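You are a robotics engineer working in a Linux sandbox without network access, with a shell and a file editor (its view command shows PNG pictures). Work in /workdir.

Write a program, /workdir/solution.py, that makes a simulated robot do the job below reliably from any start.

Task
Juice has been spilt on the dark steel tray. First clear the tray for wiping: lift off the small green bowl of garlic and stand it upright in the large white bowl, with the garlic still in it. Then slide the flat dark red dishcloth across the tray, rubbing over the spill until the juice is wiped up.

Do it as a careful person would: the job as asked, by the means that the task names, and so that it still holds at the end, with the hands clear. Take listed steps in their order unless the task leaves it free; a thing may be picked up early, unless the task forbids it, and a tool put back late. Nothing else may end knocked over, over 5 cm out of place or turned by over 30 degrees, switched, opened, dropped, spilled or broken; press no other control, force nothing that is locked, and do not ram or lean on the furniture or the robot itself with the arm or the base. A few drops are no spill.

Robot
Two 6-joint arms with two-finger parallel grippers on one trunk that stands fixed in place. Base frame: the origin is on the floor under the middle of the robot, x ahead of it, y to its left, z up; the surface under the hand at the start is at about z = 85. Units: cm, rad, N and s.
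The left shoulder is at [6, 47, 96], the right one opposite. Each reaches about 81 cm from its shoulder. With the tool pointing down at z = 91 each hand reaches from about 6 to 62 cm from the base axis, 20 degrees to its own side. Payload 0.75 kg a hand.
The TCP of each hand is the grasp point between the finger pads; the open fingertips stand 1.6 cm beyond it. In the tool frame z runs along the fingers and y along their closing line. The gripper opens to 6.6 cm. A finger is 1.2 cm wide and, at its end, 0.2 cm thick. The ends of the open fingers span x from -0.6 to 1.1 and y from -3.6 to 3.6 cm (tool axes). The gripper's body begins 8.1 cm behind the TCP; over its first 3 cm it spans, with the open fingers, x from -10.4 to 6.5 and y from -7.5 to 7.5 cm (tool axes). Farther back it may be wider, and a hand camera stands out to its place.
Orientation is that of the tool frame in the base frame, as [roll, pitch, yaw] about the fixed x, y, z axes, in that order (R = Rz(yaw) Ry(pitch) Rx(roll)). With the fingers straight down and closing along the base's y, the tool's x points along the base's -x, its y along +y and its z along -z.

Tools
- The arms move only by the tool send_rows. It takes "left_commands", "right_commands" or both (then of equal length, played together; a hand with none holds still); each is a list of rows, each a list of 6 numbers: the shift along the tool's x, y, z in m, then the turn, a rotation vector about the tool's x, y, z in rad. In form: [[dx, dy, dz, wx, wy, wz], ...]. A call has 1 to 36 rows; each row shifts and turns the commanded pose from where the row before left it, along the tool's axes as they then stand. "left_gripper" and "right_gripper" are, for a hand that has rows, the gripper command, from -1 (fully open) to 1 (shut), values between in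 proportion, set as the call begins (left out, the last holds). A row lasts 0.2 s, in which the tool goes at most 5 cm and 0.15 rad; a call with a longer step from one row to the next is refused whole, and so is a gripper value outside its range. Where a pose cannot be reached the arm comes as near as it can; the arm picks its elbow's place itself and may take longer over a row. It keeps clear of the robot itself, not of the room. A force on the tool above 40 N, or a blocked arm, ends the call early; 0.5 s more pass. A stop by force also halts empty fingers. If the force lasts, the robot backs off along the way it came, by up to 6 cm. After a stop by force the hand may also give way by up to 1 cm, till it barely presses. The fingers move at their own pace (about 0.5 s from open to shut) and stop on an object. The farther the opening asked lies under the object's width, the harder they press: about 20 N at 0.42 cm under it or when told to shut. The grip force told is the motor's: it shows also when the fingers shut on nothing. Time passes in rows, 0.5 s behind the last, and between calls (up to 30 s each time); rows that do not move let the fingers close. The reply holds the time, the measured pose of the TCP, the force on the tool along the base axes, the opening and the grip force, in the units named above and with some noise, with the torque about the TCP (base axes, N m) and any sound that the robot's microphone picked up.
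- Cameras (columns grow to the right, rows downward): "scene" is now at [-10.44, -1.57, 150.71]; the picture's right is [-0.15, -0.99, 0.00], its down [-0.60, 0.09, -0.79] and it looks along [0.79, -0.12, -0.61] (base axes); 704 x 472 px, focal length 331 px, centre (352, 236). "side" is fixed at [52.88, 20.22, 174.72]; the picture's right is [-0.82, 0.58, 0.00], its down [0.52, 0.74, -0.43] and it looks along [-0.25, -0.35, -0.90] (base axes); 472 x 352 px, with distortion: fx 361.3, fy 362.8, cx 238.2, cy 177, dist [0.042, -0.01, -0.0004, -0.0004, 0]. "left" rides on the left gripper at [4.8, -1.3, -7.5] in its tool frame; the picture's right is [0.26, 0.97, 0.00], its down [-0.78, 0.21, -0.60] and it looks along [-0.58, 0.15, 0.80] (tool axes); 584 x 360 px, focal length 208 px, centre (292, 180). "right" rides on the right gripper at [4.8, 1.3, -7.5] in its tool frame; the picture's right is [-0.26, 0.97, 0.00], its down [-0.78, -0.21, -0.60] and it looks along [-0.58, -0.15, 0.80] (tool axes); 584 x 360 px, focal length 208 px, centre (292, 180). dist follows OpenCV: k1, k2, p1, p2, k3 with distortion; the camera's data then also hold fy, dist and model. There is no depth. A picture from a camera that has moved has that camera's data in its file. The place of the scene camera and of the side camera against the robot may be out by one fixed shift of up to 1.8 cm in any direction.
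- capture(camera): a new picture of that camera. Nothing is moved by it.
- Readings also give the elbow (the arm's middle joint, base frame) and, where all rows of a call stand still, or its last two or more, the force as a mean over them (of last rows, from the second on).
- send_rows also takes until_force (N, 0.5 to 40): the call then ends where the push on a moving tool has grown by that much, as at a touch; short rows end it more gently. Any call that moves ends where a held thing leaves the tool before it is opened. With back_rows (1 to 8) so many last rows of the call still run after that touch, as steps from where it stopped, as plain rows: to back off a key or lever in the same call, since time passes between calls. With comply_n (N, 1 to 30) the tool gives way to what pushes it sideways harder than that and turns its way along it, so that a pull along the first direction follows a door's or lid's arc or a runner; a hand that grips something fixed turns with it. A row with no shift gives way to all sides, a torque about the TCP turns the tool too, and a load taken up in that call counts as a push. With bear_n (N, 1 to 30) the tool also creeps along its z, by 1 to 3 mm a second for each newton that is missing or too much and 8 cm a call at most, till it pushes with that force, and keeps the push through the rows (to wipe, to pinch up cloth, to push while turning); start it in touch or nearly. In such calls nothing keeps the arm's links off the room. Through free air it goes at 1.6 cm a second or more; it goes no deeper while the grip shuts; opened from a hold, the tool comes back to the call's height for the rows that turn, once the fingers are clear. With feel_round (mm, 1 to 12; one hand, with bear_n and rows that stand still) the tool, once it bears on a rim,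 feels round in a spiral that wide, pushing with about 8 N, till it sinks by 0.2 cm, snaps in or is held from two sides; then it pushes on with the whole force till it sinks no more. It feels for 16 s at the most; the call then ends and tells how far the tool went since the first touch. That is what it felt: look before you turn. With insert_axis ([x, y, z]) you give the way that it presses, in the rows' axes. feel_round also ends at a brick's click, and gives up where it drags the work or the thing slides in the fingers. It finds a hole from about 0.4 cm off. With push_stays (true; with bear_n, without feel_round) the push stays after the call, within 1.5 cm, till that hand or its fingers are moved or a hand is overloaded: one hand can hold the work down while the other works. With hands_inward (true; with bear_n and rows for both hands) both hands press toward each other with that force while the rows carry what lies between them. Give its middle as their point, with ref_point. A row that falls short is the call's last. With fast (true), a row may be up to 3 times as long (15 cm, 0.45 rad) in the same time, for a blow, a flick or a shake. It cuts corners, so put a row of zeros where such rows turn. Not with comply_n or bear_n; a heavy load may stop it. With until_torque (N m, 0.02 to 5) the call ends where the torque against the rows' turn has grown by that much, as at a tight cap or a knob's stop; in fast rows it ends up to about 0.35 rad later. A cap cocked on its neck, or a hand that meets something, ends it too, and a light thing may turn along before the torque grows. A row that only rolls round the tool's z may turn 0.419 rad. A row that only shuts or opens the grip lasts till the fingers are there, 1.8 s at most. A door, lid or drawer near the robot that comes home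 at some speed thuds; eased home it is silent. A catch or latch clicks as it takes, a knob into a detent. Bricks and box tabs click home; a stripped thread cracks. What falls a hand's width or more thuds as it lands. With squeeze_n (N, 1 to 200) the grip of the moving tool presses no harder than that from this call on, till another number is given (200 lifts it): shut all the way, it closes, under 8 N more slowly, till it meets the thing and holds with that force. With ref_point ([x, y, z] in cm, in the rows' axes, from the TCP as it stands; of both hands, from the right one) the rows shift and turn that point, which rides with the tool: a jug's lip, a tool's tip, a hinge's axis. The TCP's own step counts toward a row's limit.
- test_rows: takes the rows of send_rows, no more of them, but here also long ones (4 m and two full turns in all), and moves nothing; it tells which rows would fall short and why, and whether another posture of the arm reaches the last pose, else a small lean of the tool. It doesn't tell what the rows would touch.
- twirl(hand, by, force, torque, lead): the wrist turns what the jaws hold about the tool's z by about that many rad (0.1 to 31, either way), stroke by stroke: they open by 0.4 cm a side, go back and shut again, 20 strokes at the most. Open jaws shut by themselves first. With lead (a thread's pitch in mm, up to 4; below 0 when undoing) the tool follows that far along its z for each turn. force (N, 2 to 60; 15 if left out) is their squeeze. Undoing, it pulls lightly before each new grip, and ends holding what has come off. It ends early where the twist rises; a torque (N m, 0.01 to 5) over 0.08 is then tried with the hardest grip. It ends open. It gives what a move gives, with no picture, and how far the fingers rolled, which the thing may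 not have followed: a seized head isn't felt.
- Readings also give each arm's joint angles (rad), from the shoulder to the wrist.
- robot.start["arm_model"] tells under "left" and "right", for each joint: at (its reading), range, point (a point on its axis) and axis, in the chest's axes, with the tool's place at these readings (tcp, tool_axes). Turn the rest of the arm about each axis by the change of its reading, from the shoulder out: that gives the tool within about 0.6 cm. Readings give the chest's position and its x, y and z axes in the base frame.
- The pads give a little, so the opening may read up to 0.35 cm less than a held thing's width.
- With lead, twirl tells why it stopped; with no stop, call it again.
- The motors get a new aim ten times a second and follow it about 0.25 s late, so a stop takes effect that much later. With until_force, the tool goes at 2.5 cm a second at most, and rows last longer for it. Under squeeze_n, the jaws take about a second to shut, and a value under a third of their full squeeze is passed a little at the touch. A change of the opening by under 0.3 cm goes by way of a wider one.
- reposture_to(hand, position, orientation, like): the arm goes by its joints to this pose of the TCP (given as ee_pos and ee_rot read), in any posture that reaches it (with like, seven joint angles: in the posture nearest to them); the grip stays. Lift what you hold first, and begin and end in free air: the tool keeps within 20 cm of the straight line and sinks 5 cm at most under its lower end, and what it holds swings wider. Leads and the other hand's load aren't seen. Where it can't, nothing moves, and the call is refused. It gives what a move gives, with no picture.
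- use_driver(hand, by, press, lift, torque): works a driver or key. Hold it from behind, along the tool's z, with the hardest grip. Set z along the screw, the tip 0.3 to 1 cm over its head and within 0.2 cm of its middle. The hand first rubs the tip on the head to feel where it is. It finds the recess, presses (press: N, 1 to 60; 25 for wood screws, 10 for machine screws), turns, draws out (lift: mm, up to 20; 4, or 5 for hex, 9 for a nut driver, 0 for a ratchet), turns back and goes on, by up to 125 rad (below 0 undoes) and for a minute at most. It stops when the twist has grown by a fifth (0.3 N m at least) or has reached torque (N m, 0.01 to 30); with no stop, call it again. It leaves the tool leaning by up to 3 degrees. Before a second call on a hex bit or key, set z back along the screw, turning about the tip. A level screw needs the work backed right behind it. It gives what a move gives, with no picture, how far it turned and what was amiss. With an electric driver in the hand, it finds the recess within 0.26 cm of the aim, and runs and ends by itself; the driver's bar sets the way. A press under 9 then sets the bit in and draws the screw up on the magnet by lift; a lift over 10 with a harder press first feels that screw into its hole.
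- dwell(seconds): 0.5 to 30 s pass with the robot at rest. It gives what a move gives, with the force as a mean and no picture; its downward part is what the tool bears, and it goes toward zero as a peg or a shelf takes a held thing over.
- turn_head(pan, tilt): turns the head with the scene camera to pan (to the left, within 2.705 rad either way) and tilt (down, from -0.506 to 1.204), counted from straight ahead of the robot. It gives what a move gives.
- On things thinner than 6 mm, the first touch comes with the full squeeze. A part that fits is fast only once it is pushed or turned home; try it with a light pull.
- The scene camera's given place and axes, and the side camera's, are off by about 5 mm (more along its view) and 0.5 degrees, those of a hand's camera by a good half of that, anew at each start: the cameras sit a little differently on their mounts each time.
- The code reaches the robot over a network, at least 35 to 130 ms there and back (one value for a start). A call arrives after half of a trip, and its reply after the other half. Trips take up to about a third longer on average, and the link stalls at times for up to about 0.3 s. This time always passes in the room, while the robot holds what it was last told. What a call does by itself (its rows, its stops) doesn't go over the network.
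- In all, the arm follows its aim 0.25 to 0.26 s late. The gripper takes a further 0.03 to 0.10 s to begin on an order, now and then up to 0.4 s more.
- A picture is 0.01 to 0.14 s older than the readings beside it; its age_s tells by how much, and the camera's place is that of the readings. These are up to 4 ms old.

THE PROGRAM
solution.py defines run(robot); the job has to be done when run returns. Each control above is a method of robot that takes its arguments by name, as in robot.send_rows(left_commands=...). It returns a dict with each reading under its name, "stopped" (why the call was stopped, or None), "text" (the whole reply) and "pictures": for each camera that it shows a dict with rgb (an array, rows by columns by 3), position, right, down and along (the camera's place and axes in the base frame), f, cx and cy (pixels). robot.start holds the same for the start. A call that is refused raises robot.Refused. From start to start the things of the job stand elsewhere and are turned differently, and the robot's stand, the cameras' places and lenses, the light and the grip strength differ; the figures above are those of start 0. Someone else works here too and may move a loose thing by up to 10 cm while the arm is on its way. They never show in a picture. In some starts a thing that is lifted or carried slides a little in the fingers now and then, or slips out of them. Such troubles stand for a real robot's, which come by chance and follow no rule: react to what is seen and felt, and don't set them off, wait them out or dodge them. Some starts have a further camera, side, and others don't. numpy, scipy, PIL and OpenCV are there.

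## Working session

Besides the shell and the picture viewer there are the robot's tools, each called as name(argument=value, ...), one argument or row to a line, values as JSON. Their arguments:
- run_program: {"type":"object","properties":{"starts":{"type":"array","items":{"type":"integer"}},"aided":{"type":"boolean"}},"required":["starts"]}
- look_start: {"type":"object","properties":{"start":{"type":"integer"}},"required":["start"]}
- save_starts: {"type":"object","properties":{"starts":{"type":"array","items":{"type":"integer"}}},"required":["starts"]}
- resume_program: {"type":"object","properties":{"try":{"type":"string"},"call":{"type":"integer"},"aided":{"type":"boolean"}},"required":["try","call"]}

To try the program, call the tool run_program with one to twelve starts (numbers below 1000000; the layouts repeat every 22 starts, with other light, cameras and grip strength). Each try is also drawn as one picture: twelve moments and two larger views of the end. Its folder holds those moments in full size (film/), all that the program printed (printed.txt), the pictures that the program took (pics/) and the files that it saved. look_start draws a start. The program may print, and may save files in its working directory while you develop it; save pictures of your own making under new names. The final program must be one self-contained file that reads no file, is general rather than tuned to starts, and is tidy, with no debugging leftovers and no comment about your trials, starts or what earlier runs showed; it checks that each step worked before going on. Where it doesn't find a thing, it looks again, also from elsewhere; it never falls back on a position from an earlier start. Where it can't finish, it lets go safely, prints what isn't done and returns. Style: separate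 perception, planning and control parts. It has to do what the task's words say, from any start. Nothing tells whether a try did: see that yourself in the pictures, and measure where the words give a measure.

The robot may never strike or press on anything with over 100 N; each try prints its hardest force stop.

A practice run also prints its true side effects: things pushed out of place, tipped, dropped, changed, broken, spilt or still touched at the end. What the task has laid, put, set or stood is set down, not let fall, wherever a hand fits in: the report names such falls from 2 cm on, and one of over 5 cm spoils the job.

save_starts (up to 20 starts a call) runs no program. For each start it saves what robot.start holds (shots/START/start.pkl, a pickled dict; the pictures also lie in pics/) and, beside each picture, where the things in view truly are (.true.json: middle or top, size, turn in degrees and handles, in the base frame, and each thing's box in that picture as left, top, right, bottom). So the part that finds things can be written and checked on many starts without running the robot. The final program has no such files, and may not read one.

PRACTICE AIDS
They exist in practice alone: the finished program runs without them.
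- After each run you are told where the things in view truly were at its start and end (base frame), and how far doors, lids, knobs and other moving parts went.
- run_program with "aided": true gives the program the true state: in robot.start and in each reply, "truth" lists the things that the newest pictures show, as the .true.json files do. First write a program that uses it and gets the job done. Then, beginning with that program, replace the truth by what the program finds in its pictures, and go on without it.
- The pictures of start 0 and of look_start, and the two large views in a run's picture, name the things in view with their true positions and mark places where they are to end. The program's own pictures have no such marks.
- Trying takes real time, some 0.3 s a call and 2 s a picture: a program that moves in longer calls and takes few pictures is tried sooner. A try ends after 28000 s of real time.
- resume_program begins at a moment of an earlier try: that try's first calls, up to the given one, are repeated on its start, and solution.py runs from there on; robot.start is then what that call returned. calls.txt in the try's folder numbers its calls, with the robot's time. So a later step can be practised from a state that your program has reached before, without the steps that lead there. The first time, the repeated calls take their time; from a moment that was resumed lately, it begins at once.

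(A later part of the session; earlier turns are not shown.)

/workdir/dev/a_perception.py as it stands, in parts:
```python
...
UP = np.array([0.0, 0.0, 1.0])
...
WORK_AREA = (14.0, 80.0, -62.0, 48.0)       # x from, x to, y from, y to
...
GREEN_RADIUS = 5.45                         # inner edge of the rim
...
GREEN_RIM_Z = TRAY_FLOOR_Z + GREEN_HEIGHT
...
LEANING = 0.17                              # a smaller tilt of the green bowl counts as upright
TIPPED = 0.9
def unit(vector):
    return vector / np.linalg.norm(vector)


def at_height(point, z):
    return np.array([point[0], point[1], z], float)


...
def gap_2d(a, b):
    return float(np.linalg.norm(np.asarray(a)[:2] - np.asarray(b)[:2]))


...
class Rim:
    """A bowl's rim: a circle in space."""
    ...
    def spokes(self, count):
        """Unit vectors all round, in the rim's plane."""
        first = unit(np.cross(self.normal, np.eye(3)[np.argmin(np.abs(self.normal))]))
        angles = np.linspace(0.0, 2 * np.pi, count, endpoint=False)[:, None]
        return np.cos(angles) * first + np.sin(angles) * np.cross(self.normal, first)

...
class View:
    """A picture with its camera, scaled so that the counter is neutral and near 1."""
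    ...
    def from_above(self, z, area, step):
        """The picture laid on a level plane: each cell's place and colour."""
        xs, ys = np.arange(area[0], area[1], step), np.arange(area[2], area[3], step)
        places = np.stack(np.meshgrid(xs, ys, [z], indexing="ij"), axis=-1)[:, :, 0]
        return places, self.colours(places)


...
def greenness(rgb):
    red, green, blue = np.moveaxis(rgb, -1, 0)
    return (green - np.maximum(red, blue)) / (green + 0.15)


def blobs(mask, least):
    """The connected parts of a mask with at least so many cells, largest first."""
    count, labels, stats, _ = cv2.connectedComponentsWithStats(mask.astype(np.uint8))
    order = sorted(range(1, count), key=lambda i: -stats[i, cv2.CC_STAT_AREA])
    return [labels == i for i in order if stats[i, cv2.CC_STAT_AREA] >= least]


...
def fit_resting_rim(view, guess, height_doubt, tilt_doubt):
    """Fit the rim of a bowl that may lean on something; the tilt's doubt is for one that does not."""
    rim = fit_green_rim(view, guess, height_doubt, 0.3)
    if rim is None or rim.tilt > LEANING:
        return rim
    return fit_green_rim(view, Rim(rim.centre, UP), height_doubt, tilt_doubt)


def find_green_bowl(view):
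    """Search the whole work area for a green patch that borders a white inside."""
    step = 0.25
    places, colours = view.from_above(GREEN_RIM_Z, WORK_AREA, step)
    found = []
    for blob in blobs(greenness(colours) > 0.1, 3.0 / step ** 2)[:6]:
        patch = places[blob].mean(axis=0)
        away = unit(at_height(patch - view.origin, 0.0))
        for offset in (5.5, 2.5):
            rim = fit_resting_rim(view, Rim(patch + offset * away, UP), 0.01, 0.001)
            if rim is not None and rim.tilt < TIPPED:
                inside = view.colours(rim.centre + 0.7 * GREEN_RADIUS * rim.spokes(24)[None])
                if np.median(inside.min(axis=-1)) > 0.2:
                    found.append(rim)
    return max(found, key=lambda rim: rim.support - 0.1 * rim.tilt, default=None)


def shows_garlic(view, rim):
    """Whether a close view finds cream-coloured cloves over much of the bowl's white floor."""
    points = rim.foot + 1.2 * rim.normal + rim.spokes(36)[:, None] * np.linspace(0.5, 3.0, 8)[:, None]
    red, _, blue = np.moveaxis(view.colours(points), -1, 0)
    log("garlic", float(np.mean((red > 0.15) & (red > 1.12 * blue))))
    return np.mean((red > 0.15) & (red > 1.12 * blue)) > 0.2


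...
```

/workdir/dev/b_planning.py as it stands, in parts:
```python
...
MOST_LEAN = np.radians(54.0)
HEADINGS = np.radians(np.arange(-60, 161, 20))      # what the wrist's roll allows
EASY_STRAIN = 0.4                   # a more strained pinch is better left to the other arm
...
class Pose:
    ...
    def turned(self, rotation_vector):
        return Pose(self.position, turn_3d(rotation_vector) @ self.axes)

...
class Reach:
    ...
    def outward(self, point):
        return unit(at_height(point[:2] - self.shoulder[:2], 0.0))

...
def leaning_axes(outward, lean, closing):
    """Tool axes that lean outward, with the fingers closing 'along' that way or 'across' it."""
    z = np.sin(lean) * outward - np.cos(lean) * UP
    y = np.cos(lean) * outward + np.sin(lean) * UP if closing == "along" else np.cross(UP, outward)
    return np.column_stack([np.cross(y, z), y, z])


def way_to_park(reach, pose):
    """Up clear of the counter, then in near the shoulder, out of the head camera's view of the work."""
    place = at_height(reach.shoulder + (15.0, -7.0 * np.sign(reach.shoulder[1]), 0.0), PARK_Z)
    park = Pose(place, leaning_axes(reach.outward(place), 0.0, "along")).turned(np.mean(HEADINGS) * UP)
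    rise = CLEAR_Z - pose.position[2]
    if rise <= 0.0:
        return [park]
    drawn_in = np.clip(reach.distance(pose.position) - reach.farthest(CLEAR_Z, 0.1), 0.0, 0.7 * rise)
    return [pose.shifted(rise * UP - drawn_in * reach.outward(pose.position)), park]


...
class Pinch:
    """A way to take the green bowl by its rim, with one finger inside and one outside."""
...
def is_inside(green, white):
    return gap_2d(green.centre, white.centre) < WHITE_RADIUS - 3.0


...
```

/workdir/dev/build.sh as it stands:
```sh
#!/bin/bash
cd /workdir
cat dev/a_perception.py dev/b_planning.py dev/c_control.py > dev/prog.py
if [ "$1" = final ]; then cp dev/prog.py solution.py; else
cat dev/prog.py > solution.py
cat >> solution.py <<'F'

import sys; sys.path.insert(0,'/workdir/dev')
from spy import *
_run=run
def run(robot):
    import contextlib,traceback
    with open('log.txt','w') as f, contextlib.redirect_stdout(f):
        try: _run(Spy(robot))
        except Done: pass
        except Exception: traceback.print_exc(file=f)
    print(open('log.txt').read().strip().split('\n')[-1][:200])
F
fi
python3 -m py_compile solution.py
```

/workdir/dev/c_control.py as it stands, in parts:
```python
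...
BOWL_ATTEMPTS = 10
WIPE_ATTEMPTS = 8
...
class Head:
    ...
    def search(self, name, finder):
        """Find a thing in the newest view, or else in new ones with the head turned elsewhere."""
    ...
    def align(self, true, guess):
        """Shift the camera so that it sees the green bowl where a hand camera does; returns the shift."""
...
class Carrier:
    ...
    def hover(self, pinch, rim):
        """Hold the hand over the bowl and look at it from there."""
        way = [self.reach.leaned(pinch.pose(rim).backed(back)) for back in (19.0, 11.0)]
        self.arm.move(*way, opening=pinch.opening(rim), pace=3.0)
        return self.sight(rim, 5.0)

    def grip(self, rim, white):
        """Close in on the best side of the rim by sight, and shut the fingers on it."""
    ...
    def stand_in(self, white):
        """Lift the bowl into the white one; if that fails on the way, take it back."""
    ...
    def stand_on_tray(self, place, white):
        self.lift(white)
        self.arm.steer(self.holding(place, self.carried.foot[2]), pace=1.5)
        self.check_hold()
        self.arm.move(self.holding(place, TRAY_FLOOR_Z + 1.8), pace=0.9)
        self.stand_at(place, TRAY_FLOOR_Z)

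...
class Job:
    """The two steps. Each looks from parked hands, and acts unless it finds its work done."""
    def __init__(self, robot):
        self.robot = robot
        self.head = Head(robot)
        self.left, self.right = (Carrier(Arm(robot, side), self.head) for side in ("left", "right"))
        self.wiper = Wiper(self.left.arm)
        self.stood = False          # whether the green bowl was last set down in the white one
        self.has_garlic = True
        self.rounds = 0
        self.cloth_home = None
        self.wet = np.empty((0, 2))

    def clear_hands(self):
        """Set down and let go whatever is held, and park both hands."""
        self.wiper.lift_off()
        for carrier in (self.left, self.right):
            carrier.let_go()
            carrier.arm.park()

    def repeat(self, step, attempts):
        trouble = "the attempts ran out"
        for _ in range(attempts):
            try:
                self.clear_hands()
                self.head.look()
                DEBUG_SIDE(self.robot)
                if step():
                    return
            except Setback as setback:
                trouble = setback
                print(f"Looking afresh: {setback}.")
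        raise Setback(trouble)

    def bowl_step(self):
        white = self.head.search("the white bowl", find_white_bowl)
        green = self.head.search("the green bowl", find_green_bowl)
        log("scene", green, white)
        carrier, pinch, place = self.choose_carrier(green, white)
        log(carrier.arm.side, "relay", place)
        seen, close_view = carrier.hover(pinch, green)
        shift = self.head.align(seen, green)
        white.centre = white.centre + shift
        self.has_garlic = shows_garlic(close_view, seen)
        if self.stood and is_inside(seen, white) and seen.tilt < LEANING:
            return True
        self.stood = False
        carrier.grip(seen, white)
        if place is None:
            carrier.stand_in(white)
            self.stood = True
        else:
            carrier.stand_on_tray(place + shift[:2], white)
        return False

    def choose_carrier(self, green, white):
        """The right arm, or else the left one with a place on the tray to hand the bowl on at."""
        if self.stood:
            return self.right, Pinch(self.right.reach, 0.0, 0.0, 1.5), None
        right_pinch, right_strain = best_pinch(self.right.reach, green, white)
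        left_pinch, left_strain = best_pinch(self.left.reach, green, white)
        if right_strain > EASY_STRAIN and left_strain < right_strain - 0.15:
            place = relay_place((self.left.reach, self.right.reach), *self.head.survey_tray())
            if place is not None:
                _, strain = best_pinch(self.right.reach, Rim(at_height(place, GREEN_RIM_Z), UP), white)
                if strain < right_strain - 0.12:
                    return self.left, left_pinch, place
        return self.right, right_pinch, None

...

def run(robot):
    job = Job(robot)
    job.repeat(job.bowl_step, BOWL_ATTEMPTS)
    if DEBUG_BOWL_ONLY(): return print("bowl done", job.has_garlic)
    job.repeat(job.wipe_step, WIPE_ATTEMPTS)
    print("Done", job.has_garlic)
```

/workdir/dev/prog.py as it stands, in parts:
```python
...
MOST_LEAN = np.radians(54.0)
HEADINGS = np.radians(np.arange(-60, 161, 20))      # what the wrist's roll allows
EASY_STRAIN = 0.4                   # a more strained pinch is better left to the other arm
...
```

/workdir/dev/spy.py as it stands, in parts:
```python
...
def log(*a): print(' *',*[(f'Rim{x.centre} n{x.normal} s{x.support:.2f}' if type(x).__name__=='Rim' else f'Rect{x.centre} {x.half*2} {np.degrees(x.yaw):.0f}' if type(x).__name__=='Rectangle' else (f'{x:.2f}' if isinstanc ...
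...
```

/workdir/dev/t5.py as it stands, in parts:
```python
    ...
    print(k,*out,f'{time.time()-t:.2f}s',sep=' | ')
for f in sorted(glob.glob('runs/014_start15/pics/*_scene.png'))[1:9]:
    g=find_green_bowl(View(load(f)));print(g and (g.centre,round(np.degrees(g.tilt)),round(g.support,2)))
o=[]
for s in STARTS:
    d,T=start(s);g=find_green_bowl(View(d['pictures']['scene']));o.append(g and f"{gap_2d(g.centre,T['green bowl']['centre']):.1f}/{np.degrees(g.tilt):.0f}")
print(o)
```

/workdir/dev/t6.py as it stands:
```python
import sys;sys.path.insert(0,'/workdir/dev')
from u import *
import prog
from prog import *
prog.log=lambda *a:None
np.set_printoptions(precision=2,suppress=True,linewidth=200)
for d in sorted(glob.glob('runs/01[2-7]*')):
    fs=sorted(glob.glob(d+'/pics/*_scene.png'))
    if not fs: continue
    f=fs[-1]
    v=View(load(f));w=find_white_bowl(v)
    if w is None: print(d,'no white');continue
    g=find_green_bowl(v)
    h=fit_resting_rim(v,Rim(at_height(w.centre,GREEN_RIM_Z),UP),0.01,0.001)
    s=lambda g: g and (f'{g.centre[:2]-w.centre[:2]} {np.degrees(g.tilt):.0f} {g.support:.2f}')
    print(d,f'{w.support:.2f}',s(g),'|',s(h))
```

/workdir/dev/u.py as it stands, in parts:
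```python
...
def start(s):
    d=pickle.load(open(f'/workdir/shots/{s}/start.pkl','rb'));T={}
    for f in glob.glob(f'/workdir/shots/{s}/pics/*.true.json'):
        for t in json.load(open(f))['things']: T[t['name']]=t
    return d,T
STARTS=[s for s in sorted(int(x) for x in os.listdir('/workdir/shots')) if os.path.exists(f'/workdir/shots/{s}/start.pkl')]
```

```bash
cd /workdir; python3 dev/t5.py | head -21; sed -i 's/HEADINGS = np.radians(np.arange(-60, 161, 20))/HEADINGS = np.radians(np.arange(-60, 81, 20))/' dev/prog.py; echo; python3 dev/t5.py | head -21
```

```text
nominal | r 0.44 h0 r0.5 p2.6 lean35 skew[ 0. 16.] room1.6 | l 0.00 h0 r0.0 p2.6 lean19 skew[0. 0.] room2.2 | 0.18s
far | r 0.51 h0 r0.0 p2.6 lean47 skew[ 0. 28.] room1.4 | l 0.12 h0 r0.0 p2.6 lean26 skew[0. 7.] room2.0 | 0.25s
relay | r 0.24 h0 r0.0 p2.6 lean33 skew[ 0. 14.] room1.8 | l 0.17 h0 r0.0 p2.6 lean29 skew[ 0. 10.] room1.9 | 0.25s
A0 | r 0.30 h-60 r0.5 p2.6 lean12 skew[-10.  -6.] room2.2 | l 0.24 h0 r0.0 p2.6 lean31 skew[ 1. 26.] room3.2 | 0.29s
A1 | r 0.32 h-60 r0.5 p2.6 lean14 skew[-14.  -4.] room1.9 | l 0.55 h20 r0.5 p2.6 lean37 skew[-20.  33.] room3.0 | 0.33s
A15 | r 0.56 h160 r0.0 p2.6 lean29 skew[ -4. -12.] room1.2 | l 0.24 h0 r0.0 p2.6 lean28 skew[ 1. 26.] room2.6 | 0.28s
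B2 | r 0.10 h-60 r0.0 p2.6 lean19 skew[-0.  0.] room1.8 | l 0.10 h0 r0.0 p2.6 lean25 skew[0. 6.] room1.6 | 0.24s
B4 | r 0.03 h-20 r0.0 p2.6 lean19 skew[-0.  0.] room1.8 | l 0.41 h0 r0.0 p2.6 lean38 skew[-0. 19.] room1.2 | 0.30s
B5 | r 0.07 h-40 r0.0 p2.6 lean19 skew[-0.  0.] room1.8 | l 0.54 h0 r0.0 p1.5 lean44 skew[ 0. 25.] room1.5 | 0.32s
B9 | r 0.05 h-20 r0.0 p2.6 lean19 skew[ 0. -0.] room1.4 | l 0.16 h0 r0.0 p2.6 lean28 skew[-0.  9.] room1.5 | 0.26s
Bx | r 0.12 h-60 r0.0 p2.6 lean19 skew[0. 0.] room1.4 | l 0.13 h0 r0.0 p2.6 lean26 skew[0. 7.] room1.6 | 0.25s
C6 | r 0.54 h0 r0.5 p1.5 lean15 skew[ -5. -14.] room0.9 | l 5.17 h160 r0.0 p2.6 lean54 skew[-25. -62.] room0.6 | 0.37s
C7 | r 0.64 h140 r0.0 p1.5 lean27 skew[-0.  0.] room0.5 | l 4.85 h-20 r1.0 p1.5 lean48 skew[ 0. 48.] room-2.7 | 0.35s
C12 | r 0.74 h160 r0.0 p2.6 lean32 skew[-0.  0.] room-0.0 | l 5.01 h-20 r1.0 p1.5 lean54 skew[ 4. 61.] room-2.7 | 0.36s
Cmid | r 0.64 h0 r0.0 p1.5 lean19 skew[-0.  0.] room-0.4 | l 4.98 h160 r1.0 p2.6 lean54 skew[-15. -67.] room0.5 | 0.34s
Cnear | r 0.72 h160 r0.0 p1.5 lean15 skew[-1. -4.] room0.6 | l 5.17 h160 r0.5 p2.6 lean54 skew[-18. -64.] room-0.7 | 0.32s
Cback | r 0.60 h0 r0.0 p1.5 lean12 skew[-0. -0.] room-0.2 | l 4.46 h80 r0.0 p2.6 lean54 skew[-43.   1.] room-1.4 | 0.30s
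Cfar | r 0.78 h140 r0.0 p1.5 lean22 skew[-0.  0.] room-0.0 | l 4.50 h160 r0.5 p2.6 lean54 skew[-10. -65.] room0.6 | 0.30s
Cright | r 0.56 h40 r0.0 p1.5 lean24 skew[-0.  0.] room0.1 | l 4.30 h160 r1.0 p2.6 lean54 skew[-10. -38.] room0.7 | 0.25s
inleaning | r 0.07 h0 r0.0 p2.6 lean19 skew[-0.  7.] room2.6 | l 0.08 h40 r0.0 p2.6 lean29 skew[-0.  0.] room2.4 | 0.14s
oncloth | r 0.00 h0 r0.0 p2.6 lean15 skew[-0.  0.] room1.7 | l 0.00 h0 r0.0 p2.6 lean15 skew[0. 0.] room3.3 | 0.13s

nominal | r 0.44 h0 r0.5 p2.6 lean35 skew[ 0. 16.] room1.6 | l 0.00 h0 r0.0 p2.6 lean19 skew[0. 0.] room2.2 | 0.09s
far | r 0.51 h0 r0.0 p2.6 lean47 skew[ 0. 28.] room1.4 | l 0.12 h0 r0.0 p2.6 lean26 skew[0. 7.] room2.0 | 0.13s
relay | r 0.24 h0 r0.0 p2.6 lean33 skew[ 0. 14.] room1.8 | l 0.17 h0 r0.0 p2.6 lean29 skew[ 0. 10.] room1.9 | 0.14s
A0 | r 0.30 h-60 r0.5 p2.6 lean12 skew[-10.  -6.] room2.2 | l 0.24 h0 r0.0 p2.6 lean31 skew[ 1. 26.] room3.2 | 0.17s
A1 | r 0.32 h-60 r0.5 p2.6 lean14 skew[-14.  -4.] room1.9 | l 0.55 h20 r0.5 p2.6 lean37 skew[-20.  33.] room3.0 | 0.20s
A15 | r 0.62 h-60 r0.5 p2.6 lean14 skew[-13.  -6.] room0.5 | l 0.24 h0 r0.0 p2.6 lean28 skew[ 1. 26.] room2.6 | 0.16s
B2 | r 0.10 h-60 r0.0 p2.6 lean19 skew[-0.  0.] room1.8 | l 0.10 h0 r0.0 p2.6 lean25 skew[0. 6.] room1.6 | 0.13s
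B4 | r 0.03 h-20 r0.0 p2.6 lean19 skew[-0.  0.] room1.8 | l 0.41 h0 r0.0 p2.6 lean38 skew[-0. 19.] room1.2 | 0.18s
B5 | r 0.07 h-40 r0.0 p2.6 lean19 skew[-0.  0.] room1.8 | l 0.54 h0 r0.0 p1.5 lean44 skew[ 0. 25.] room1.5 | 0.20s
B9 | r 0.05 h-20 r0.0 p2.6 lean19 skew[ 0. -0.] room1.4 | l 0.16 h0 r0.0 p2.6 lean28 skew[-0.  9.] room1.5 | 0.14s
Bx | r 0.12 h-60 r0.0 p2.6 lean19 skew[0. 0.] room1.4 | l 0.13 h0 r0.0 p2.6 lean26 skew[0. 7.] room1.6 | 0.13s
C6 | r 0.54 h0 r0.5 p1.5 lean15 skew[ -5. -14.] room0.9 | l 5.36 h0 r0.5 p2.6 lean54 skew[-1. 44.] room-4.3 | 0.23s
C7 | r 0.90 h80 r0.5 p2.6 lean21 skew[ 15. -14.] room0.2 | l 4.85 h-20 r1.0 p1.5 lean48 skew[ 0. 48.] room-2.7 | 0.21s
C12 | r 1.00 h-60 r0.5 p2.6 lean20 skew[-18.  -7.] room-0.6 | l 5.01 h-20 r1.0 p1.5 lean54 skew[ 4. 61.] room-2.7 | 0.25s
Cmid | r 0.64 h0 r0.0 p1.5 lean19 skew[-0.  0.] room-0.4 | l 5.40 h80 r1.0 p2.6 lean54 skew[-54.  -6.] room-3.8 | 0.21s
Cnear | r 0.96 h-60 r0.5 p1.5 lean9 skew[ 0. -9.] room-0.4 | l 5.40 h80 r1.0 p2.6 lean54 skew[-54.  -6.] room-3.8 | 0.21s
Cback | r 0.60 h0 r0.0 p1.5 lean12 skew[-0. -0.] room-0.2 | l 4.46 h80 r0.0 p2.6 lean54 skew[-43.   1.] room-1.4 | 0.19s
Cfar | r 1.02 h80 r0.5 p2.6 lean19 skew[ 16. -10.] room-0.4 | l 5.24 h-20 r1.0 p2.6 lean54 skew[-2. 40.] room-4.2 | 0.19s
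Cright | r 0.56 h40 r0.0 p1.5 lean24 skew[-0.  0.] room0.1 | l 4.65 h80 r1.0 p2.6 lean54 skew[-22. -14.] room-2.3 | 0.15s
inleaning | r 0.07 h0 r0.0 p2.6 lean19 skew[-0.  7.] room2.6 | l 0.08 h40 r0.0 p2.6 lean29 skew[-0.  0.] room2.4 | 0.06s
oncloth | r 0.00 h0 r0.0 p2.6 lean15 skew[-0.  0.] room1.7 | l 0.00 h0 r0.0 p2.6 lean15 skew[0. 0.] room3.3 | 0.06s
```

```bash
cd /workdir; rm dev/drop.json; mkdir -p dev/old2; cp dev/[abc]_*.py dev/old2/; python3 - <<'E'
import re
p='dev/a_perception.py';s=open(p).read()
old=s[s.index('def find_green_bowl(view):'):s.index('def shows_garlic')]
new='''def find_green_bowl(view, white):
    """Try a green rim round a white inside at each green patch, and in the white bowl, which hides most."""
    step = 0.25
    places, colours = view.from_above(GREEN_RIM_Z, WORK_AREA, step)
    guesses = [at_height(white.centre, GREEN_RIM_Z)]
    for blob in blobs(greenness(colours) > 0.1, 3.0 / step ** 2)[:6]:
        patch = places[blob].mean(axis=0)
        guesses += [patch + offset * unit(at_height(patch - view.origin, 0.0)) for offset in (5.5, 2.5)]
    found = []
    for guess in guesses:
        rim = fit_resting_rim(view, Rim(guess, UP), 0.01, 0.001)
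        if rim is not None and rim.tilt < TIPPED:
            inside = view.colours(rim.centre + 0.7 * GREEN_RADIUS * rim.spokes(24)[None])
            if np.median(inside.min(axis=-1)) > 0.2:
                found.append(rim)
    return max(found, key=lambda rim: rim.support - 0.1 * rim.tilt, default=None)


'''
s=s.replace(old,new);open(p,'w').write(s)

p='dev/b_planning.py';s=open(p).read()
s=s.replace("HEADINGS = np.radians(np.arange(-60, 161, 20))      # what the wrist's roll allows","HEADINGS = np.radians(np.arange(-60, 81, 20))       # round the rim, well within the wrist's roll")
s=s.replace('''leaning_axes(reach.outward(place), 0.0, "along")).turned(np.mean(HEADINGS) * UP)''','''leaning_axes(reach.outward(place), 0.0, "along"))''')
open(p,'w').write(s)

p='dev/c_control.py';s=open(p).read()
s=s.replace('''        self.stood = False          # whether the green bowl was last set down in the white one
''','')
old=s[s.index('    def bowl_step(self):'):s.index('        right_pinch, right_strain = best_pinch')]
new='''    def bowl_step(self):
        white = self.head.search("the white bowl", find_white_bowl)
        green = self.head.search("the green bowl", lambda view: find_green_bowl(view, white))
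        log("scene", green, white)
        carrier, pinch, place = self.choose_carrier(green, white)
        log(carrier.arm.side, "relay", place)
        seen, close_view = carrier.hover(pinch, green)
        shift = self.head.align(seen, green)
        white.centre = white.centre + shift
        self.has_garlic = shows_garlic(close_view, seen)
        if is_inside(seen, white) and min(seen.tilt, green.tilt) < LEANING:
            return True
        carrier.grip(seen, white)
        if place is None:
            carrier.stand_in(white)
        else:
            carrier.stand_on_tray(place + shift[:2], white)
        return False

    def choose_carrier(self, green, white):
        """The right arm, or else the left one with a place on the tray to hand the bowl on at."""
        if is_inside(green, white):
            return self.right, Pinch(self.right.reach, 0.0, 0.0, 1.5), None
'''
s=s.replace(old,new)
old=s[s.index('def run(robot):'):]
new='''def run(robot):
    job = Job(robot)
    undone = ["the green bowl does not stand in the white one", "the juice is not wiped up"]
    try:
        for step, attempts in ((job.bowl_step, BOWL_ATTEMPTS), (job.wipe_step, WIPE_ATTEMPTS)):
            job.repeat(step, attempts)
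            undone.pop(0)
    except Setback as setback:
        print(f"Giving up: {setback}.")
        job.withdraw()
    if not job.has_garlic:
        undone.append("the garlic is not to be seen in the green bowl")
    print(f"Not done: {'; '.join(undone)}." if undone else "The bowl stands in the white one and the tray is wiped.")
'''
s=s.replace(old,new)
s=s.replace('''    def repeat(self, step, attempts):
''','''    def withdraw(self):
        try:
            self.clear_hands()
        except Setback as setback:
            print(f"The hands are not parked: {setback}.")

    def repeat(self, step, attempts):
''')
open(p,'w').write(s)
E
sed -i 's/g=find_green_bowl(v)/g=find_green_bowl(v,w)/' dev/t6.py
python3 - <<'E'
s=open('/workdir/dev/t5.py').read()
s=s[:s.index("for f in sorted(glob.glob('runs/014_start15")]+'''o=[]
for s in STARTS:
    d,T=start(s);v=View(d['pictures']['scene']);g=find_green_bowl(v,Rim(np.array(T['large white bowl']['centre']),UP));o.append(g and f"{gap_2d(g.centre,T['green bowl']['centre']):.1f}/{np.degrees(g.tilt):.0f}")
print(o)
'''
open('/workdir/dev/t5.py','w').write(s)
E
dev/build.sh; python3 dev/t5.py | tail -1; python3 dev/t6.py | tail -3
```

```text
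['1.2/0', '0.5/0', '0.6/0', '1.8/0', '1.5/0', '2.0/0', '1.1/0', '1.6/0', '1.4/0', '1.4/0', '2.8/0', '2.1/0', '0.4/0', '1.9/0', '1.9/0', '1.0/0', '1.9/0', '1.2/0', '0.6/0', None, '1.3/0', '0.7/0', '1.0/0', '1.0/0', '2.4/0', '1.1/0', '1.5/0', '0.9/0', '0.5/0', '1.0/0', '0.2/0', '1.7/0', '1.3/0', '1.1/0', '2.2/0', '2.7/0', '0.6/0', '0.4/0', '1.8/0']
runs/017_start5 0.44 [1.12 1.3 ] 0 0.76 | [1.12 1.3 ] 0 0.76
runs/017_start6 0.42 [ 3.02 -0.26] 0 0.52 | [ 3.02 -0.25] 0 0.51
runs/017_start7 0.39 [-0.25  2.3 ] 0 0.63 | [-0.25  2.3 ] 0 0.63
```

run_program(
  starts=[8,10,17,18,19,20,21],
  aided=true,
)

```text
start 8: the program ran to its end; ended at 199 s after 118 calls; force stops 0; side effects: none; picture: runs/018_start8/film.png
truly, at the start (base frame, cm): green bowl middle [61.5, 5.1, 88.0], turned -90.0 degrees; mince bowl top [47.8, -28.1, 85.7], turned 113.0 degrees; dark red dishcloth middle [46.7, 1.8, 86.0], its own corners [[40.6, 8.3, 85.7], [40.5, -4.2, 85.7], [41.0, -4.5, 86.3], [40.9, 8.0, 86.3]], 52% lying open; cooker power key middle [40.3, 36.4, 91.0], slid to -0.0 (shut 0.0, open 0.2); cooker more key middle [40.3, 39.7, 91.0], slid to -0.0 (shut 0.0, open 0.2); cooker less key middle [40.3, 42.8, 91.0], slid to -0.0 (shut 0.0, open 0.2); dark steel tray middle [55.5, 13.1, 85.8], turned -90.0 degrees; large white bowl middle [47.8, -28.1, 89.3], turned 113.0 degrees; chopper cord middle [62.8, 22.8, 95.5]; steel stock pot middle [60.5, 47.4, 100.5], turned -90.0 degrees; black induction cooker middle [55.7, 47.3, 88.0], turned -90.0 degrees
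truly, at the end (base frame, cm): green bowl middle [49.0, -27.9, 88.3], turned -98.0 degrees; mince bowl top [47.8, -28.1, 85.7], turned 113.0 degrees; dark red dishcloth middle [47.7, 3.5, 85.9], its own corners [[42.0, 10.3, 85.7], [41.1, -2.1, 85.7], [41.6, -2.4, 86.3], [42.3, 10.0, 86.3]], 54% lying open; cooker more key middle [40.3, 39.7, 91.0], slid to -0.0 (shut 0.0, open 0.2); cooker less key middle [40.3, 42.8, 91.0], slid to -0.0 (shut 0.0, open 0.2); cooker power key middle [40.3, 36.4, 91.0], slid to -0.0 (shut 0.0, open 0.2); brown bowl middle [34.5, -50.5, 87.6], turned -90.0 degrees; large white bowl middle [47.8, -28.1, 89.3], turned 113.0 degrees; teal chopper lid middle [38.1, 73.1, 99.2], turned -66.0 degrees; steel stock pot middle [60.5, 47.4, 100.5], turned -90.0 degrees; steel chopper bowl middle [38.1, 73.1, 91.6], turned -66.0 degrees; soup spoon middle [41.0, -62.0, 85.9], turned -2.0 degrees; black induction cooker middle [55.7, 47.3, 88.0], turned -90.0 degrees
truly, parts that move: cooker power key slides from 0 (shut) to 2 (open) mm: -0 at the start, -0 to -0 on the way, -0 at the end; cooker more key slides from 0 (shut) to 2 (open) mm: -0 at the start, -0 to -0 on the way, -0 at the end; cooker less key slides from 0 (shut) to 2 (open) mm: -0 at the start, -0 to -0 on the way, -0 at the end; top right drawer unit drawer slides from 0 (shut) to 495 (open) mm: 0 at the start, 0 to 0 on the way, 0 at the end; second right drawer unit drawer slides from 0 (shut) to 495 (open) mm: 0 at the start, 0 to 0 on the way, 0 at the end; top left drawer unit drawer slides from 0 (shut) to 495 (open) mm: 0 at the start, 0 to 0 on the way, 0 at the end
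The bowl stands in the white one and the tray is wiped.

start 10: the program ran to its end; ended at 193 s after 113 calls; force stops 0; side effects: none; picture: runs/018_start10/film.png
truly, at the start (base frame, cm): green bowl middle [56.5, 5.1, 88.0], turned -90.0 degrees; mince bowl top [49.3, -19.9, 85.7], turned -175.0 degrees; dark red dishcloth middle [41.7, 1.8, 86.0], its own corners [[35.6, 8.2, 85.7], [35.5, -4.2, 85.7], [36.0, -4.5, 86.3], [35.9, 8.0, 86.3]], 52% lying open; crescent key middle [31.8, 72.4, 117.3], slid to -0.0 (shut 0.0, open 0.3); round middle key middle [33.1, 73.1, 117.3], slid to -0.0 (shut 0.0, open 0.3); pulse key middle [34.4, 73.8, 117.3], slid to -0.0 (shut 0.0, open 0.3); teal chopper motor middle [31.2, 72.1, 108.3], turned -152.0 degrees; teal chopper lid middle [33.1, 73.1, 99.2], turned -66.0 degrees; steel chopper bowl middle [33.1, 73.1, 91.6], turned -66.0 degrees; white chopper spindle middle [33.1, 73.1, 93.1], turned -90.0 degrees; large white bowl middle [49.3, -19.9, 89.3], turned -175.0 degrees; cooker less key middle [35.3, 42.8, 91.0], slid to -0.0 (shut 0.0, open 0.2); cooker more key middle [35.3, 39.7, 91.0], slid to -0.0 (shut 0.0, open 0.2); steel stock pot middle [55.5, 47.4, 100.5], turned -90.0 degrees; cooker power key middle [35.3, 36.4, 91.0], slid to -0.0 (shut 0.0, open 0.2); dark steel tray middle [50.5, 13.1, 85.8], turned -90.0 degrees
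truly, at the end (base frame, cm): green bowl middle [50.9, -19.0, 88.3], turned -83.0 degrees; mince bowl top [49.3, -19.9, 85.7], turned -175.0 degrees; dark red dishcloth middle [42.4, 3.4, 85.9], its own corners [[36.5, 10.0, 85.7], [36.1, -2.5, 85.7], [36.7, -2.8, 86.3], [36.8, 9.7, 86.3]], 52% lying open; cooker more key middle [35.3, 39.7, 91.0], slid to -0.0 (shut 0.0, open 0.2); cooker power key middle [35.3, 36.4, 91.0], slid to -0.0 (shut 0.0, open 0.2); cooker less key middle [35.3, 42.8, 91.0], slid to -0.0 (shut 0.0, open 0.2); brown bowl middle [29.5, -50.5, 87.6], turned -90.0 degrees; steel stock pot middle [55.5, 47.4, 100.5], turned -90.0 degrees; teal chopper lid middle [33.1, 73.1, 99.2], turned -66.0 degrees; soup spoon middle [36.0, -62.0, 85.9], turned -2.0 degrees; black induction cooker middle [50.7, 47.3, 88.0], turned -90.0 degrees; large white bowl middle [49.3, -19.9, 89.3], turned -175.0 degrees; steel chopper bowl middle [33.1, 73.1, 91.6], turned -66.0 degrees; chopper cord middle [57.8, 22.8, 95.5]
truly, parts that move: crescent key slides from 0 (shut) to 3 (open) mm: -0 at the start, -0 to -0 on the way, -0 at the end; round middle key slides from 0 (shut) to 3 (open) mm: -0 at the start, -0 to -0 on the way, -0 at the end; pulse key slides from 0 (shut) to 3 (open) mm: -0 at the start, -0 to -0 on the way, -0 at the end; cooker less key slides from 0 (shut) to 2 (open) mm: -0 at the start, -0 to -0 on the way, -0 at the end; cooker more key slides from 0 (shut) to 2 (open) mm: -0 at the start, -0 to -0 on the way, -0 at the end; cooker power key slides from 0 (shut) to 2 (open) mm: -0 at the start, -0 to -0 on the way, -0 at the end; top right drawer unit drawer slides from 0 (shut) to 495 (open) mm: 0 at the start, 0 to 0 on the way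, 0 at the end; top left drawer unit drawer slides from 0 (shut) to 495 (open) mm: 0 at the start, 0 to 0 on the way, 0 at the end
The bowl stands in the white one and the tray is wiped.

start 17: the program ran to its end; ended at 150 s after 82 calls; force stops 0; side effects: none; picture: runs/018_start17/film.png
truly, at the start (base frame, cm): green bowl middle [56.5, 5.1, 88.0], turned -90.0 degrees; mince bowl top [49.8, -23.2, 85.7], turned -60.0 degrees; dark red dishcloth middle [41.7, 1.8, 86.0], its own corners [[35.6, 8.2, 85.7], [35.5, -4.2, 85.7], [36.0, -4.5, 86.3], [35.9, 8.0, 86.3]], 52% lying open; crescent key middle [31.8, 72.4, 117.3], slid to -0.0 (shut 0.0, open 0.3); round middle key middle [33.1, 73.1, 117.3], slid to -0.0 (shut 0.0, open 0.3); pulse key middle [34.4, 73.8, 117.3], slid to -0.0 (shut 0.0, open 0.3); teal chopper motor middle [31.2, 72.1, 108.3], turned -152.0 degrees; teal chopper lid middle [33.1, 73.1, 99.2], turned -66.0 degrees; steel chopper bowl middle [33.1, 73.1, 91.6], turned -66.0 degrees; white chopper spindle middle [33.1, 73.1, 93.1], turned -90.0 degrees; large white bowl middle [49.8, -23.2, 89.3], turned -60.0 degrees; cooker less key middle [35.3, 42.8, 91.0], slid to -0.0 (shut 0.0, open 0.2); cooker more key middle [35.3, 39.7, 91.0], slid to -0.0 (shut 0.0, open 0.2); steel stock pot middle [55.5, 47.4, 100.5], turned -90.0 degrees; cooker power key middle [35.3, 36.4, 91.0], slid to -0.0 (shut 0.0, open 0.2); dark steel tray middle [50.5, 13.1, 85.8], turned -90.0 degrees
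truly, at the end (base frame, cm): green bowl middle [51.5, -22.9, 88.3], turned -109.0 degrees; mince bowl top [49.8, -23.2, 85.7], turned -60.0 degrees; dark red dishcloth middle [43.1, 2.6, 85.9], its own corners [[37.2, 9.2, 85.7], [36.8, -3.3, 85.7], [37.3, -3.5, 86.3], [37.5, 8.9, 86.3]], 54% lying open; cooker more key middle [35.3, 39.7, 91.0], slid to -0.0 (shut 0.0, open 0.2); cooker power key middle [35.3, 36.4, 91.0], slid to -0.0 (shut 0.0, open 0.2); cooker less key middle [35.3, 42.8, 91.0], slid to -0.0 (shut 0.0, open 0.2); brown bowl middle [29.5, -50.5, 87.6], turned -90.0 degrees; crescent key middle [31.8, 72.4, 117.3], slid to -0.0 (shut 0.0, open 0.3); round middle key middle [33.1, 73.1, 117.3], slid to -0.0 (shut 0.0, open 0.3); teal chopper motor middle [31.2, 72.1, 108.3], turned -152.0 degrees; pulse key middle [34.4, 73.8, 117.3], slid to -0.0 (shut 0.0, open 0.3); steel stock pot middle [55.5, 47.4, 100.5], turned -90.0 degrees; soup spoon middle [36.0, -62.0, 85.9], turned -2.0 degrees; teal chopper lid middle [33.1, 73.1, 99.2], turned -66.0 degrees; black induction cooker middle [50.7, 47.3, 88.0], turned -90.0 degrees; large white bowl middle [49.8, -23.2, 89.3], turned -60.0 degrees
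truly, parts that move: crescent key slides from 0 (shut) to 3 (open) mm: -0 at the start, -0 to -0 on the way, -0 at the end; round middle key slides from 0 (shut) to 3 (open) mm: -0 at the start, -0 to -0 on the way, -0 at the end; pulse key slides from 0 (shut) to 3 (open) mm: -0 at the start, -0 to -0 on the way, -0 at the end; cooker less key slides from 0 (shut) to 2 (open) mm: -0 at the start, -0 to -0 on the way, -0 at the end; cooker more key slides from 0 (shut) to 2 (open) mm: -0 at the start, -0 to -0 on the way, -0 at the end; cooker power key slides from 0 (shut) to 2 (open) mm: -0 at the start, -0 to -0 on the way, -0 at the end; top right drawer unit drawer slides from 0 (shut) to 495 (open) mm: 0 at the start, 0 to 0 on the way, 0 at the end; top left drawer unit drawer slides from 0 (shut) to 495 (open) mm: 0 at the start, 0 to 0 on the way, 0 at the end
The bowl stands in the white one and the tray is wiped.

start 18: the program ran to its end; ended at 160 s after 84 calls; force stops 0; side effects: none; picture: runs/018_start18/film.png
truly, at the start (base frame, cm): green bowl middle [56.5, 5.1, 88.0], turned -90.0 degrees; mince bowl top [32.5, -26.6, 85.7], turned 177.0 degrees; dark red dishcloth middle [41.7, 1.8, 86.0], its own corners [[35.6, 8.2, 85.7], [35.5, -4.2, 85.7], [36.0, -4.5, 86.3], [35.9, 8.0, 86.3]], 52% lying open; large white bowl middle [32.5, -26.6, 89.3], turned 177.0 degrees; cooker power key middle [35.3, 36.4, 91.0], slid to -0.0 (shut 0.0, open 0.2); dark steel tray middle [50.5, 13.1, 85.8], turned -90.0 degrees; cooker more key middle [35.3, 39.7, 91.0], slid to -0.0 (shut 0.0, open 0.2); chopper cord middle [57.8, 22.8, 95.5]; cooker less key middle [35.3, 42.8, 91.0], slid to -0.0 (shut 0.0, open 0.2)
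truly, at the end (base frame, cm): green bowl middle [32.9, -25.2, 88.3], turned -87.0 degrees; mince bowl top [32.5, -26.6, 85.7], turned 177.0 degrees; dark red dishcloth middle [43.1, 2.6, 85.9], its own corners [[37.5, 9.5, 85.7], [36.4, -2.9, 85.7], [37.0, -3.2, 86.3], [37.7, 9.1, 86.3]], 54% lying open; cooker more key middle [35.3, 39.7, 91.0], slid to -0.0 (shut 0.0, open 0.2); cooker less key middle [35.3, 42.8, 91.0], slid to -0.0 (shut 0.0, open 0.2); cooker power key middle [35.3, 36.4, 91.0], slid to -0.0 (shut 0.0, open 0.2); brown bowl middle [29.5, -50.5, 87.6], turned -90.0 degrees; large white bowl middle [32.5, -26.6, 89.3], turned 177.0 degrees; steel stock pot middle [55.5, 47.4, 100.5], turned -90.0 degrees; soup spoon middle [36.0, -62.0, 85.9], turned -2.0 degrees; black induction cooker middle [50.7, 47.3, 88.0], turned -90.0 degrees; steel chopper bowl middle [33.1, 73.1, 91.6], turned -66.0 degrees; chopper cord middle [57.8, 22.8, 95.5]; wooden spatula middle [37.0, -71.5, 85.6], turned 2.0 degrees
truly, parts that move: cooker power key slides from 0 (shut) to 2 (open) mm: -0 at the start, -0 to -0 on the way, -0 at the end; cooker more key slides from 0 (shut) to 2 (open) mm: -0 at the start, -0 to -0 on the way, -0 at the end; cooker less key slides from 0 (shut) to 2 (open) mm: -0 at the start, -0 to -0 on the way, -0 at the end; top right drawer unit drawer slides from 0 (shut) to 495 (open) mm: 0 at the start, 0 to 0 on the way, 0 at the end; second right drawer unit drawer slides from 0 (shut) to 495 (open) mm: 0 at the start, 0 to 0 on the way, 0 at the end; top left drawer unit drawer slides from 0 (shut) to 495 (open) mm: 0 at the start, 0 to 0 on the way, 0 at the end
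The bowl stands in the white one and the tray is wiped.

start 19: the program ran to its end; ended at 156 s after 84 calls; force stops 0; side effects: none; picture: runs/018_start19/film.png
truly, at the start (base frame, cm): green bowl middle [56.5, 5.1, 88.0], turned -90.0 degrees; mince bowl top [41.3, -27.1, 85.7], turned -176.0 degrees; dark red dishcloth middle [41.7, 1.8, 86.0], its own corners [[35.6, 8.3, 85.7], [35.5, -4.2, 85.7], [36.0, -4.5, 86.3], [35.9, 8.0, 86.3]], 52% lying open; large white bowl middle [41.3, -27.1, 89.3], turned -176.0 degrees; cooker power key middle [35.3, 36.4, 91.0], slid to -0.0 (shut 0.0, open 0.2); dark steel tray middle [50.5, 13.1, 85.8], turned -90.0 degrees; cooker more key middle [35.3, 39.7, 91.0], slid to -0.0 (shut 0.0, open 0.2); chopper cord middle [57.8, 22.8, 95.5]; cooker less key middle [35.3, 42.8, 91.0], slid to -0.0 (shut 0.0, open 0.2); brown bowl middle [29.5, -50.5, 87.6], turned -90.0 degrees
truly, at the end (base frame, cm): green bowl middle [42.8, -26.5, 88.3], turned -102.0 degrees; mince bowl top [41.3, -27.1, 85.7], turned -176.0 degrees; dark red dishcloth middle [42.8, 2.6, 85.9], its own corners [[36.9, 9.2, 85.7], [36.5, -3.3, 85.7], [37.1, -3.6, 86.3], [37.1, 8.9, 86.3]], 55% lying open; cooker more key middle [35.3, 39.7, 91.0], slid to -0.0 (shut 0.0, open 0.2); cooker power key middle [35.3, 36.4, 91.0], slid to -0.0 (shut 0.0, open 0.2); cooker less key middle [35.3, 42.8, 91.0], slid to -0.0 (shut 0.0, open 0.2); brown bowl middle [29.5, -50.5, 87.6], turned -90.0 degrees; large white bowl middle [41.3, -27.1, 89.3], turned -176.0 degrees; teal chopper motor middle [31.2, 72.1, 108.3], turned -152.0 degrees; steel stock pot middle [55.5, 47.4, 100.5], turned -90.0 degrees; teal chopper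 lid middle [33.1, 73.1, 99.2], turned -66.0 degrees; soup spoon middle [36.0, -62.0, 85.9], turned -2.0 degrees; black induction cooker middle [50.7, 47.3, 88.0], turned -90.0 degrees; steel chopper bowl middle [33.1, 73.1, 91.6], turned -66.0 degrees; white chopper spindle middle [33.1, 73.1, 93.1], turned -90.0 degrees; chopper cord middle [57.8, 22.8, 95.5]
truly, parts that move: cooker power key slides from 0 (shut) to 2 (open) mm: -0 at the start, -0 to -0 on the way, -0 at the end; cooker more key slides from 0 (shut) to 2 (open) mm: -0 at the start, -0 to -0 on the way, -0 at the end; cooker less key slides from 0 (shut) to 2 (open) mm: -0 at the start, -0 to -0 on the way, -0 at the end; crescent key slides from 0 (shut) to 3 (open) mm: -0 at the start, -0 to -0 on the way, -0 at the end; round middle key slides from 0 (shut) to 3 (open) mm: -0 at the start, -0 to -0 on the way, -0 at the end; pulse key slides from 0 (shut) to 3 (open) mm: -0 at the start, -0 to -0 on the way, -0 at the end; top right drawer unit drawer slides from 0 (shut) to 495 (open) mm: 0 at the start, 0 to 0 on the way, 0 at the end; top left drawer unit drawer slides from 0 (shut) to 495 (open) mm: 0 at the start, 0 to 0 on the way, 0 at the end
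The bowl stands in the white one and the tray is wiped.

start 20: the program ran to its end; ended at 149 s after 82 calls; force stops 0; side effects: none; picture: runs/018_start20/film.png
truly, at the start (base frame, cm): green bowl middle [56.5, 5.1, 88.0], turned -90.0 degrees; mince bowl top [40.2, -21.8, 85.7], turned -88.0 degrees; dark red dishcloth middle [41.7, 1.8, 86.0], its own corners [[35.6, 8.2, 85.7], [35.5, -4.2, 85.7], [36.0, -4.5, 86.3], [35.9, 8.0, 86.3]], 52% lying open; large white bowl middle [40.2, -21.8, 89.3], turned -88.0 degrees; cooker power key middle [35.3, 36.4, 91.0], slid to -0.0 (shut 0.0, open 0.2); cooker more key middle [35.3, 39.7, 91.0], slid to -0.0 (shut 0.0, open 0.2); chopper cord middle [57.8, 22.8, 95.5]; dark steel tray middle [50.5, 13.1, 85.8], turned -90.0 degrees; cooker less key middle [35.3, 42.8, 91.0], slid to -0.0 (shut 0.0, open 0.2); steel stock pot middle [55.5, 47.4, 100.5], turned -90.0 degrees; black induction cooker middle [50.7, 47.3, 88.0], turned -90.0 degrees
truly, at the end (base frame, cm): green bowl middle [40.5, -20.2, 88.3], turned -100.0 degrees; mince bowl top [40.2, -21.8, 85.7], turned -88.0 degrees; dark red dishcloth middle [42.6, 3.6, 85.9], its own corners [[36.8, 10.2, 85.7], [36.2, -2.3, 85.7], [36.8, -2.5, 86.3], [37.1, 9.9, 86.3]], 53% lying open; cooker more key middle [35.3, 39.7, 91.0], slid to -0.0 (shut 0.0, open 0.2); cooker power key middle [35.3, 36.4, 91.0], slid to -0.0 (shut 0.0, open 0.2); cooker less key middle [35.3, 42.8, 91.0], slid to -0.0 (shut 0.0, open 0.2); brown bowl middle [29.5, -50.5, 87.6], turned -90.0 degrees; large white bowl middle [40.2, -21.8, 89.3], turned -88.0 degrees; steel stock pot middle [55.5, 47.4, 100.5], turned -90.0 degrees; soup spoon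 middle [36.0, -62.0, 85.9], turned -2.0 degrees; black induction cooker middle [50.7, 47.3, 88.0], turned -90.0 degrees; chopper cord middle [57.8, 22.8, 95.5]
truly, parts that move: cooker power key slides from 0 (shut) to 2 (open) mm: -0 at the start, -0 to -0 on the way, -0 at the end; cooker more key slides from 0 (shut) to 2 (open) mm: -0 at the start, -0 to -0 on the way, -0 at the end; cooker less key slides from 0 (shut) to 2 (open) mm: -0 at the start, -0 to -0 on the way, -0 at the end; top right drawer unit drawer slides from 0 (shut) to 495 (open) mm: 0 at the start, 0 to 0 on the way, 0 at the end; top left drawer unit drawer slides from 0 (shut) to 495 (open) mm: 0 at the start, 0 to 0 on the way, 0 at the end
The bowl stands in the white one and the tray is wiped.

start 21: the program ran to its end; ended at 152 s after 82 calls; force stops 0; side effects: none; picture: runs/018_start21/film.png
truly, at the start (base frame, cm): green bowl middle [56.5, 0.1, 88.0], turned -90.0 degrees; mince bowl top [44.0, -27.2, 85.7], turned -139.0 degrees; dark red dishcloth middle [41.7, -3.2, 86.0], its own corners [[35.6, 3.2, 85.7], [35.5, -9.2, 85.7], [36.0, -9.5, 86.3], [35.9, 3.0, 86.3]], 52% lying open; large white bowl middle [44.0, -27.2, 89.3], turned -139.0 degrees; cooker power key middle [35.3, 31.4, 91.0], slid to -0.0 (shut 0.0, open 0.2); cooker more key middle [35.3, 34.7, 91.0], slid to -0.0 (shut 0.0, open 0.2); dark steel tray middle [50.5, 8.1, 85.8], turned -90.0 degrees; cooker less key middle [35.3, 37.8, 91.0], slid to -0.0 (shut 0.0, open 0.2); chopper cord middle [57.8, 17.8, 95.5]; brown bowl middle [29.5, -55.5, 87.6], turned -90.0 degrees; steel stock pot middle [55.5, 42.4, 100.5], turned -90.0 degrees; black induction cooker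 middle [50.7, 42.3, 88.0], turned -90.0 degrees
truly, at the end (base frame, cm): green bowl middle [44.9, -25.9, 88.3], turned -107.0 degrees; mince bowl top [44.0, -27.2, 85.7], turned -139.0 degrees; dark red dishcloth middle [43.4, -2.6, 85.9], its own corners [[37.6, 4.1, 85.7], [36.9, -8.4, 85.7], [37.5, -8.6, 86.3], [37.9, 3.8, 86.3]], 54% lying open; cooker less key middle [35.3, 37.8, 91.0], slid to -0.0 (shut 0.0, open 0.2); cooker more key middle [35.3, 34.7, 91.0], slid to -0.0 (shut 0.0, open 0.2); cooker power key middle [35.3, 31.4, 91.0], slid to -0.0 (shut 0.0, open 0.2); brown bowl middle [29.5, -55.5, 87.6], turned -90.0 degrees; teal chopper lid middle [33.1, 68.1, 99.2], turned -66.0 degrees; large white bowl middle [44.0, -27.2, 89.3], turned -139.0 degrees; steel stock pot middle [55.5, 42.4, 100.5], turned -90.0 degrees; steel chopper bowl middle [33.1, 68.1, 91.6], turned -66.0 degrees; black induction cooker middle [50.7, 42.3, 88.0], turned -90.0 degrees; soup spoon middle [36.0, -67.0, 85.9], turned -2.0 degrees
truly, parts that move: cooker power key slides from 0 (shut) to 2 (open) mm: -0 at the start, -0 to -0 on the way, -0 at the end; cooker more key slides from 0 (shut) to 2 (open) mm: -0 at the start, -0 to -0 on the way, -0 at the end; cooker less key slides from 0 (shut) to 2 (open) mm: -0 at the start, -0 to -0 on the way, -0 at the end; top right drawer unit drawer slides from 0 (shut) to 495 (open) mm: 0 at the start, 0 to 0 on the way, 0 at the end
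The bowl stands in the white one and the tray is wiped.
```

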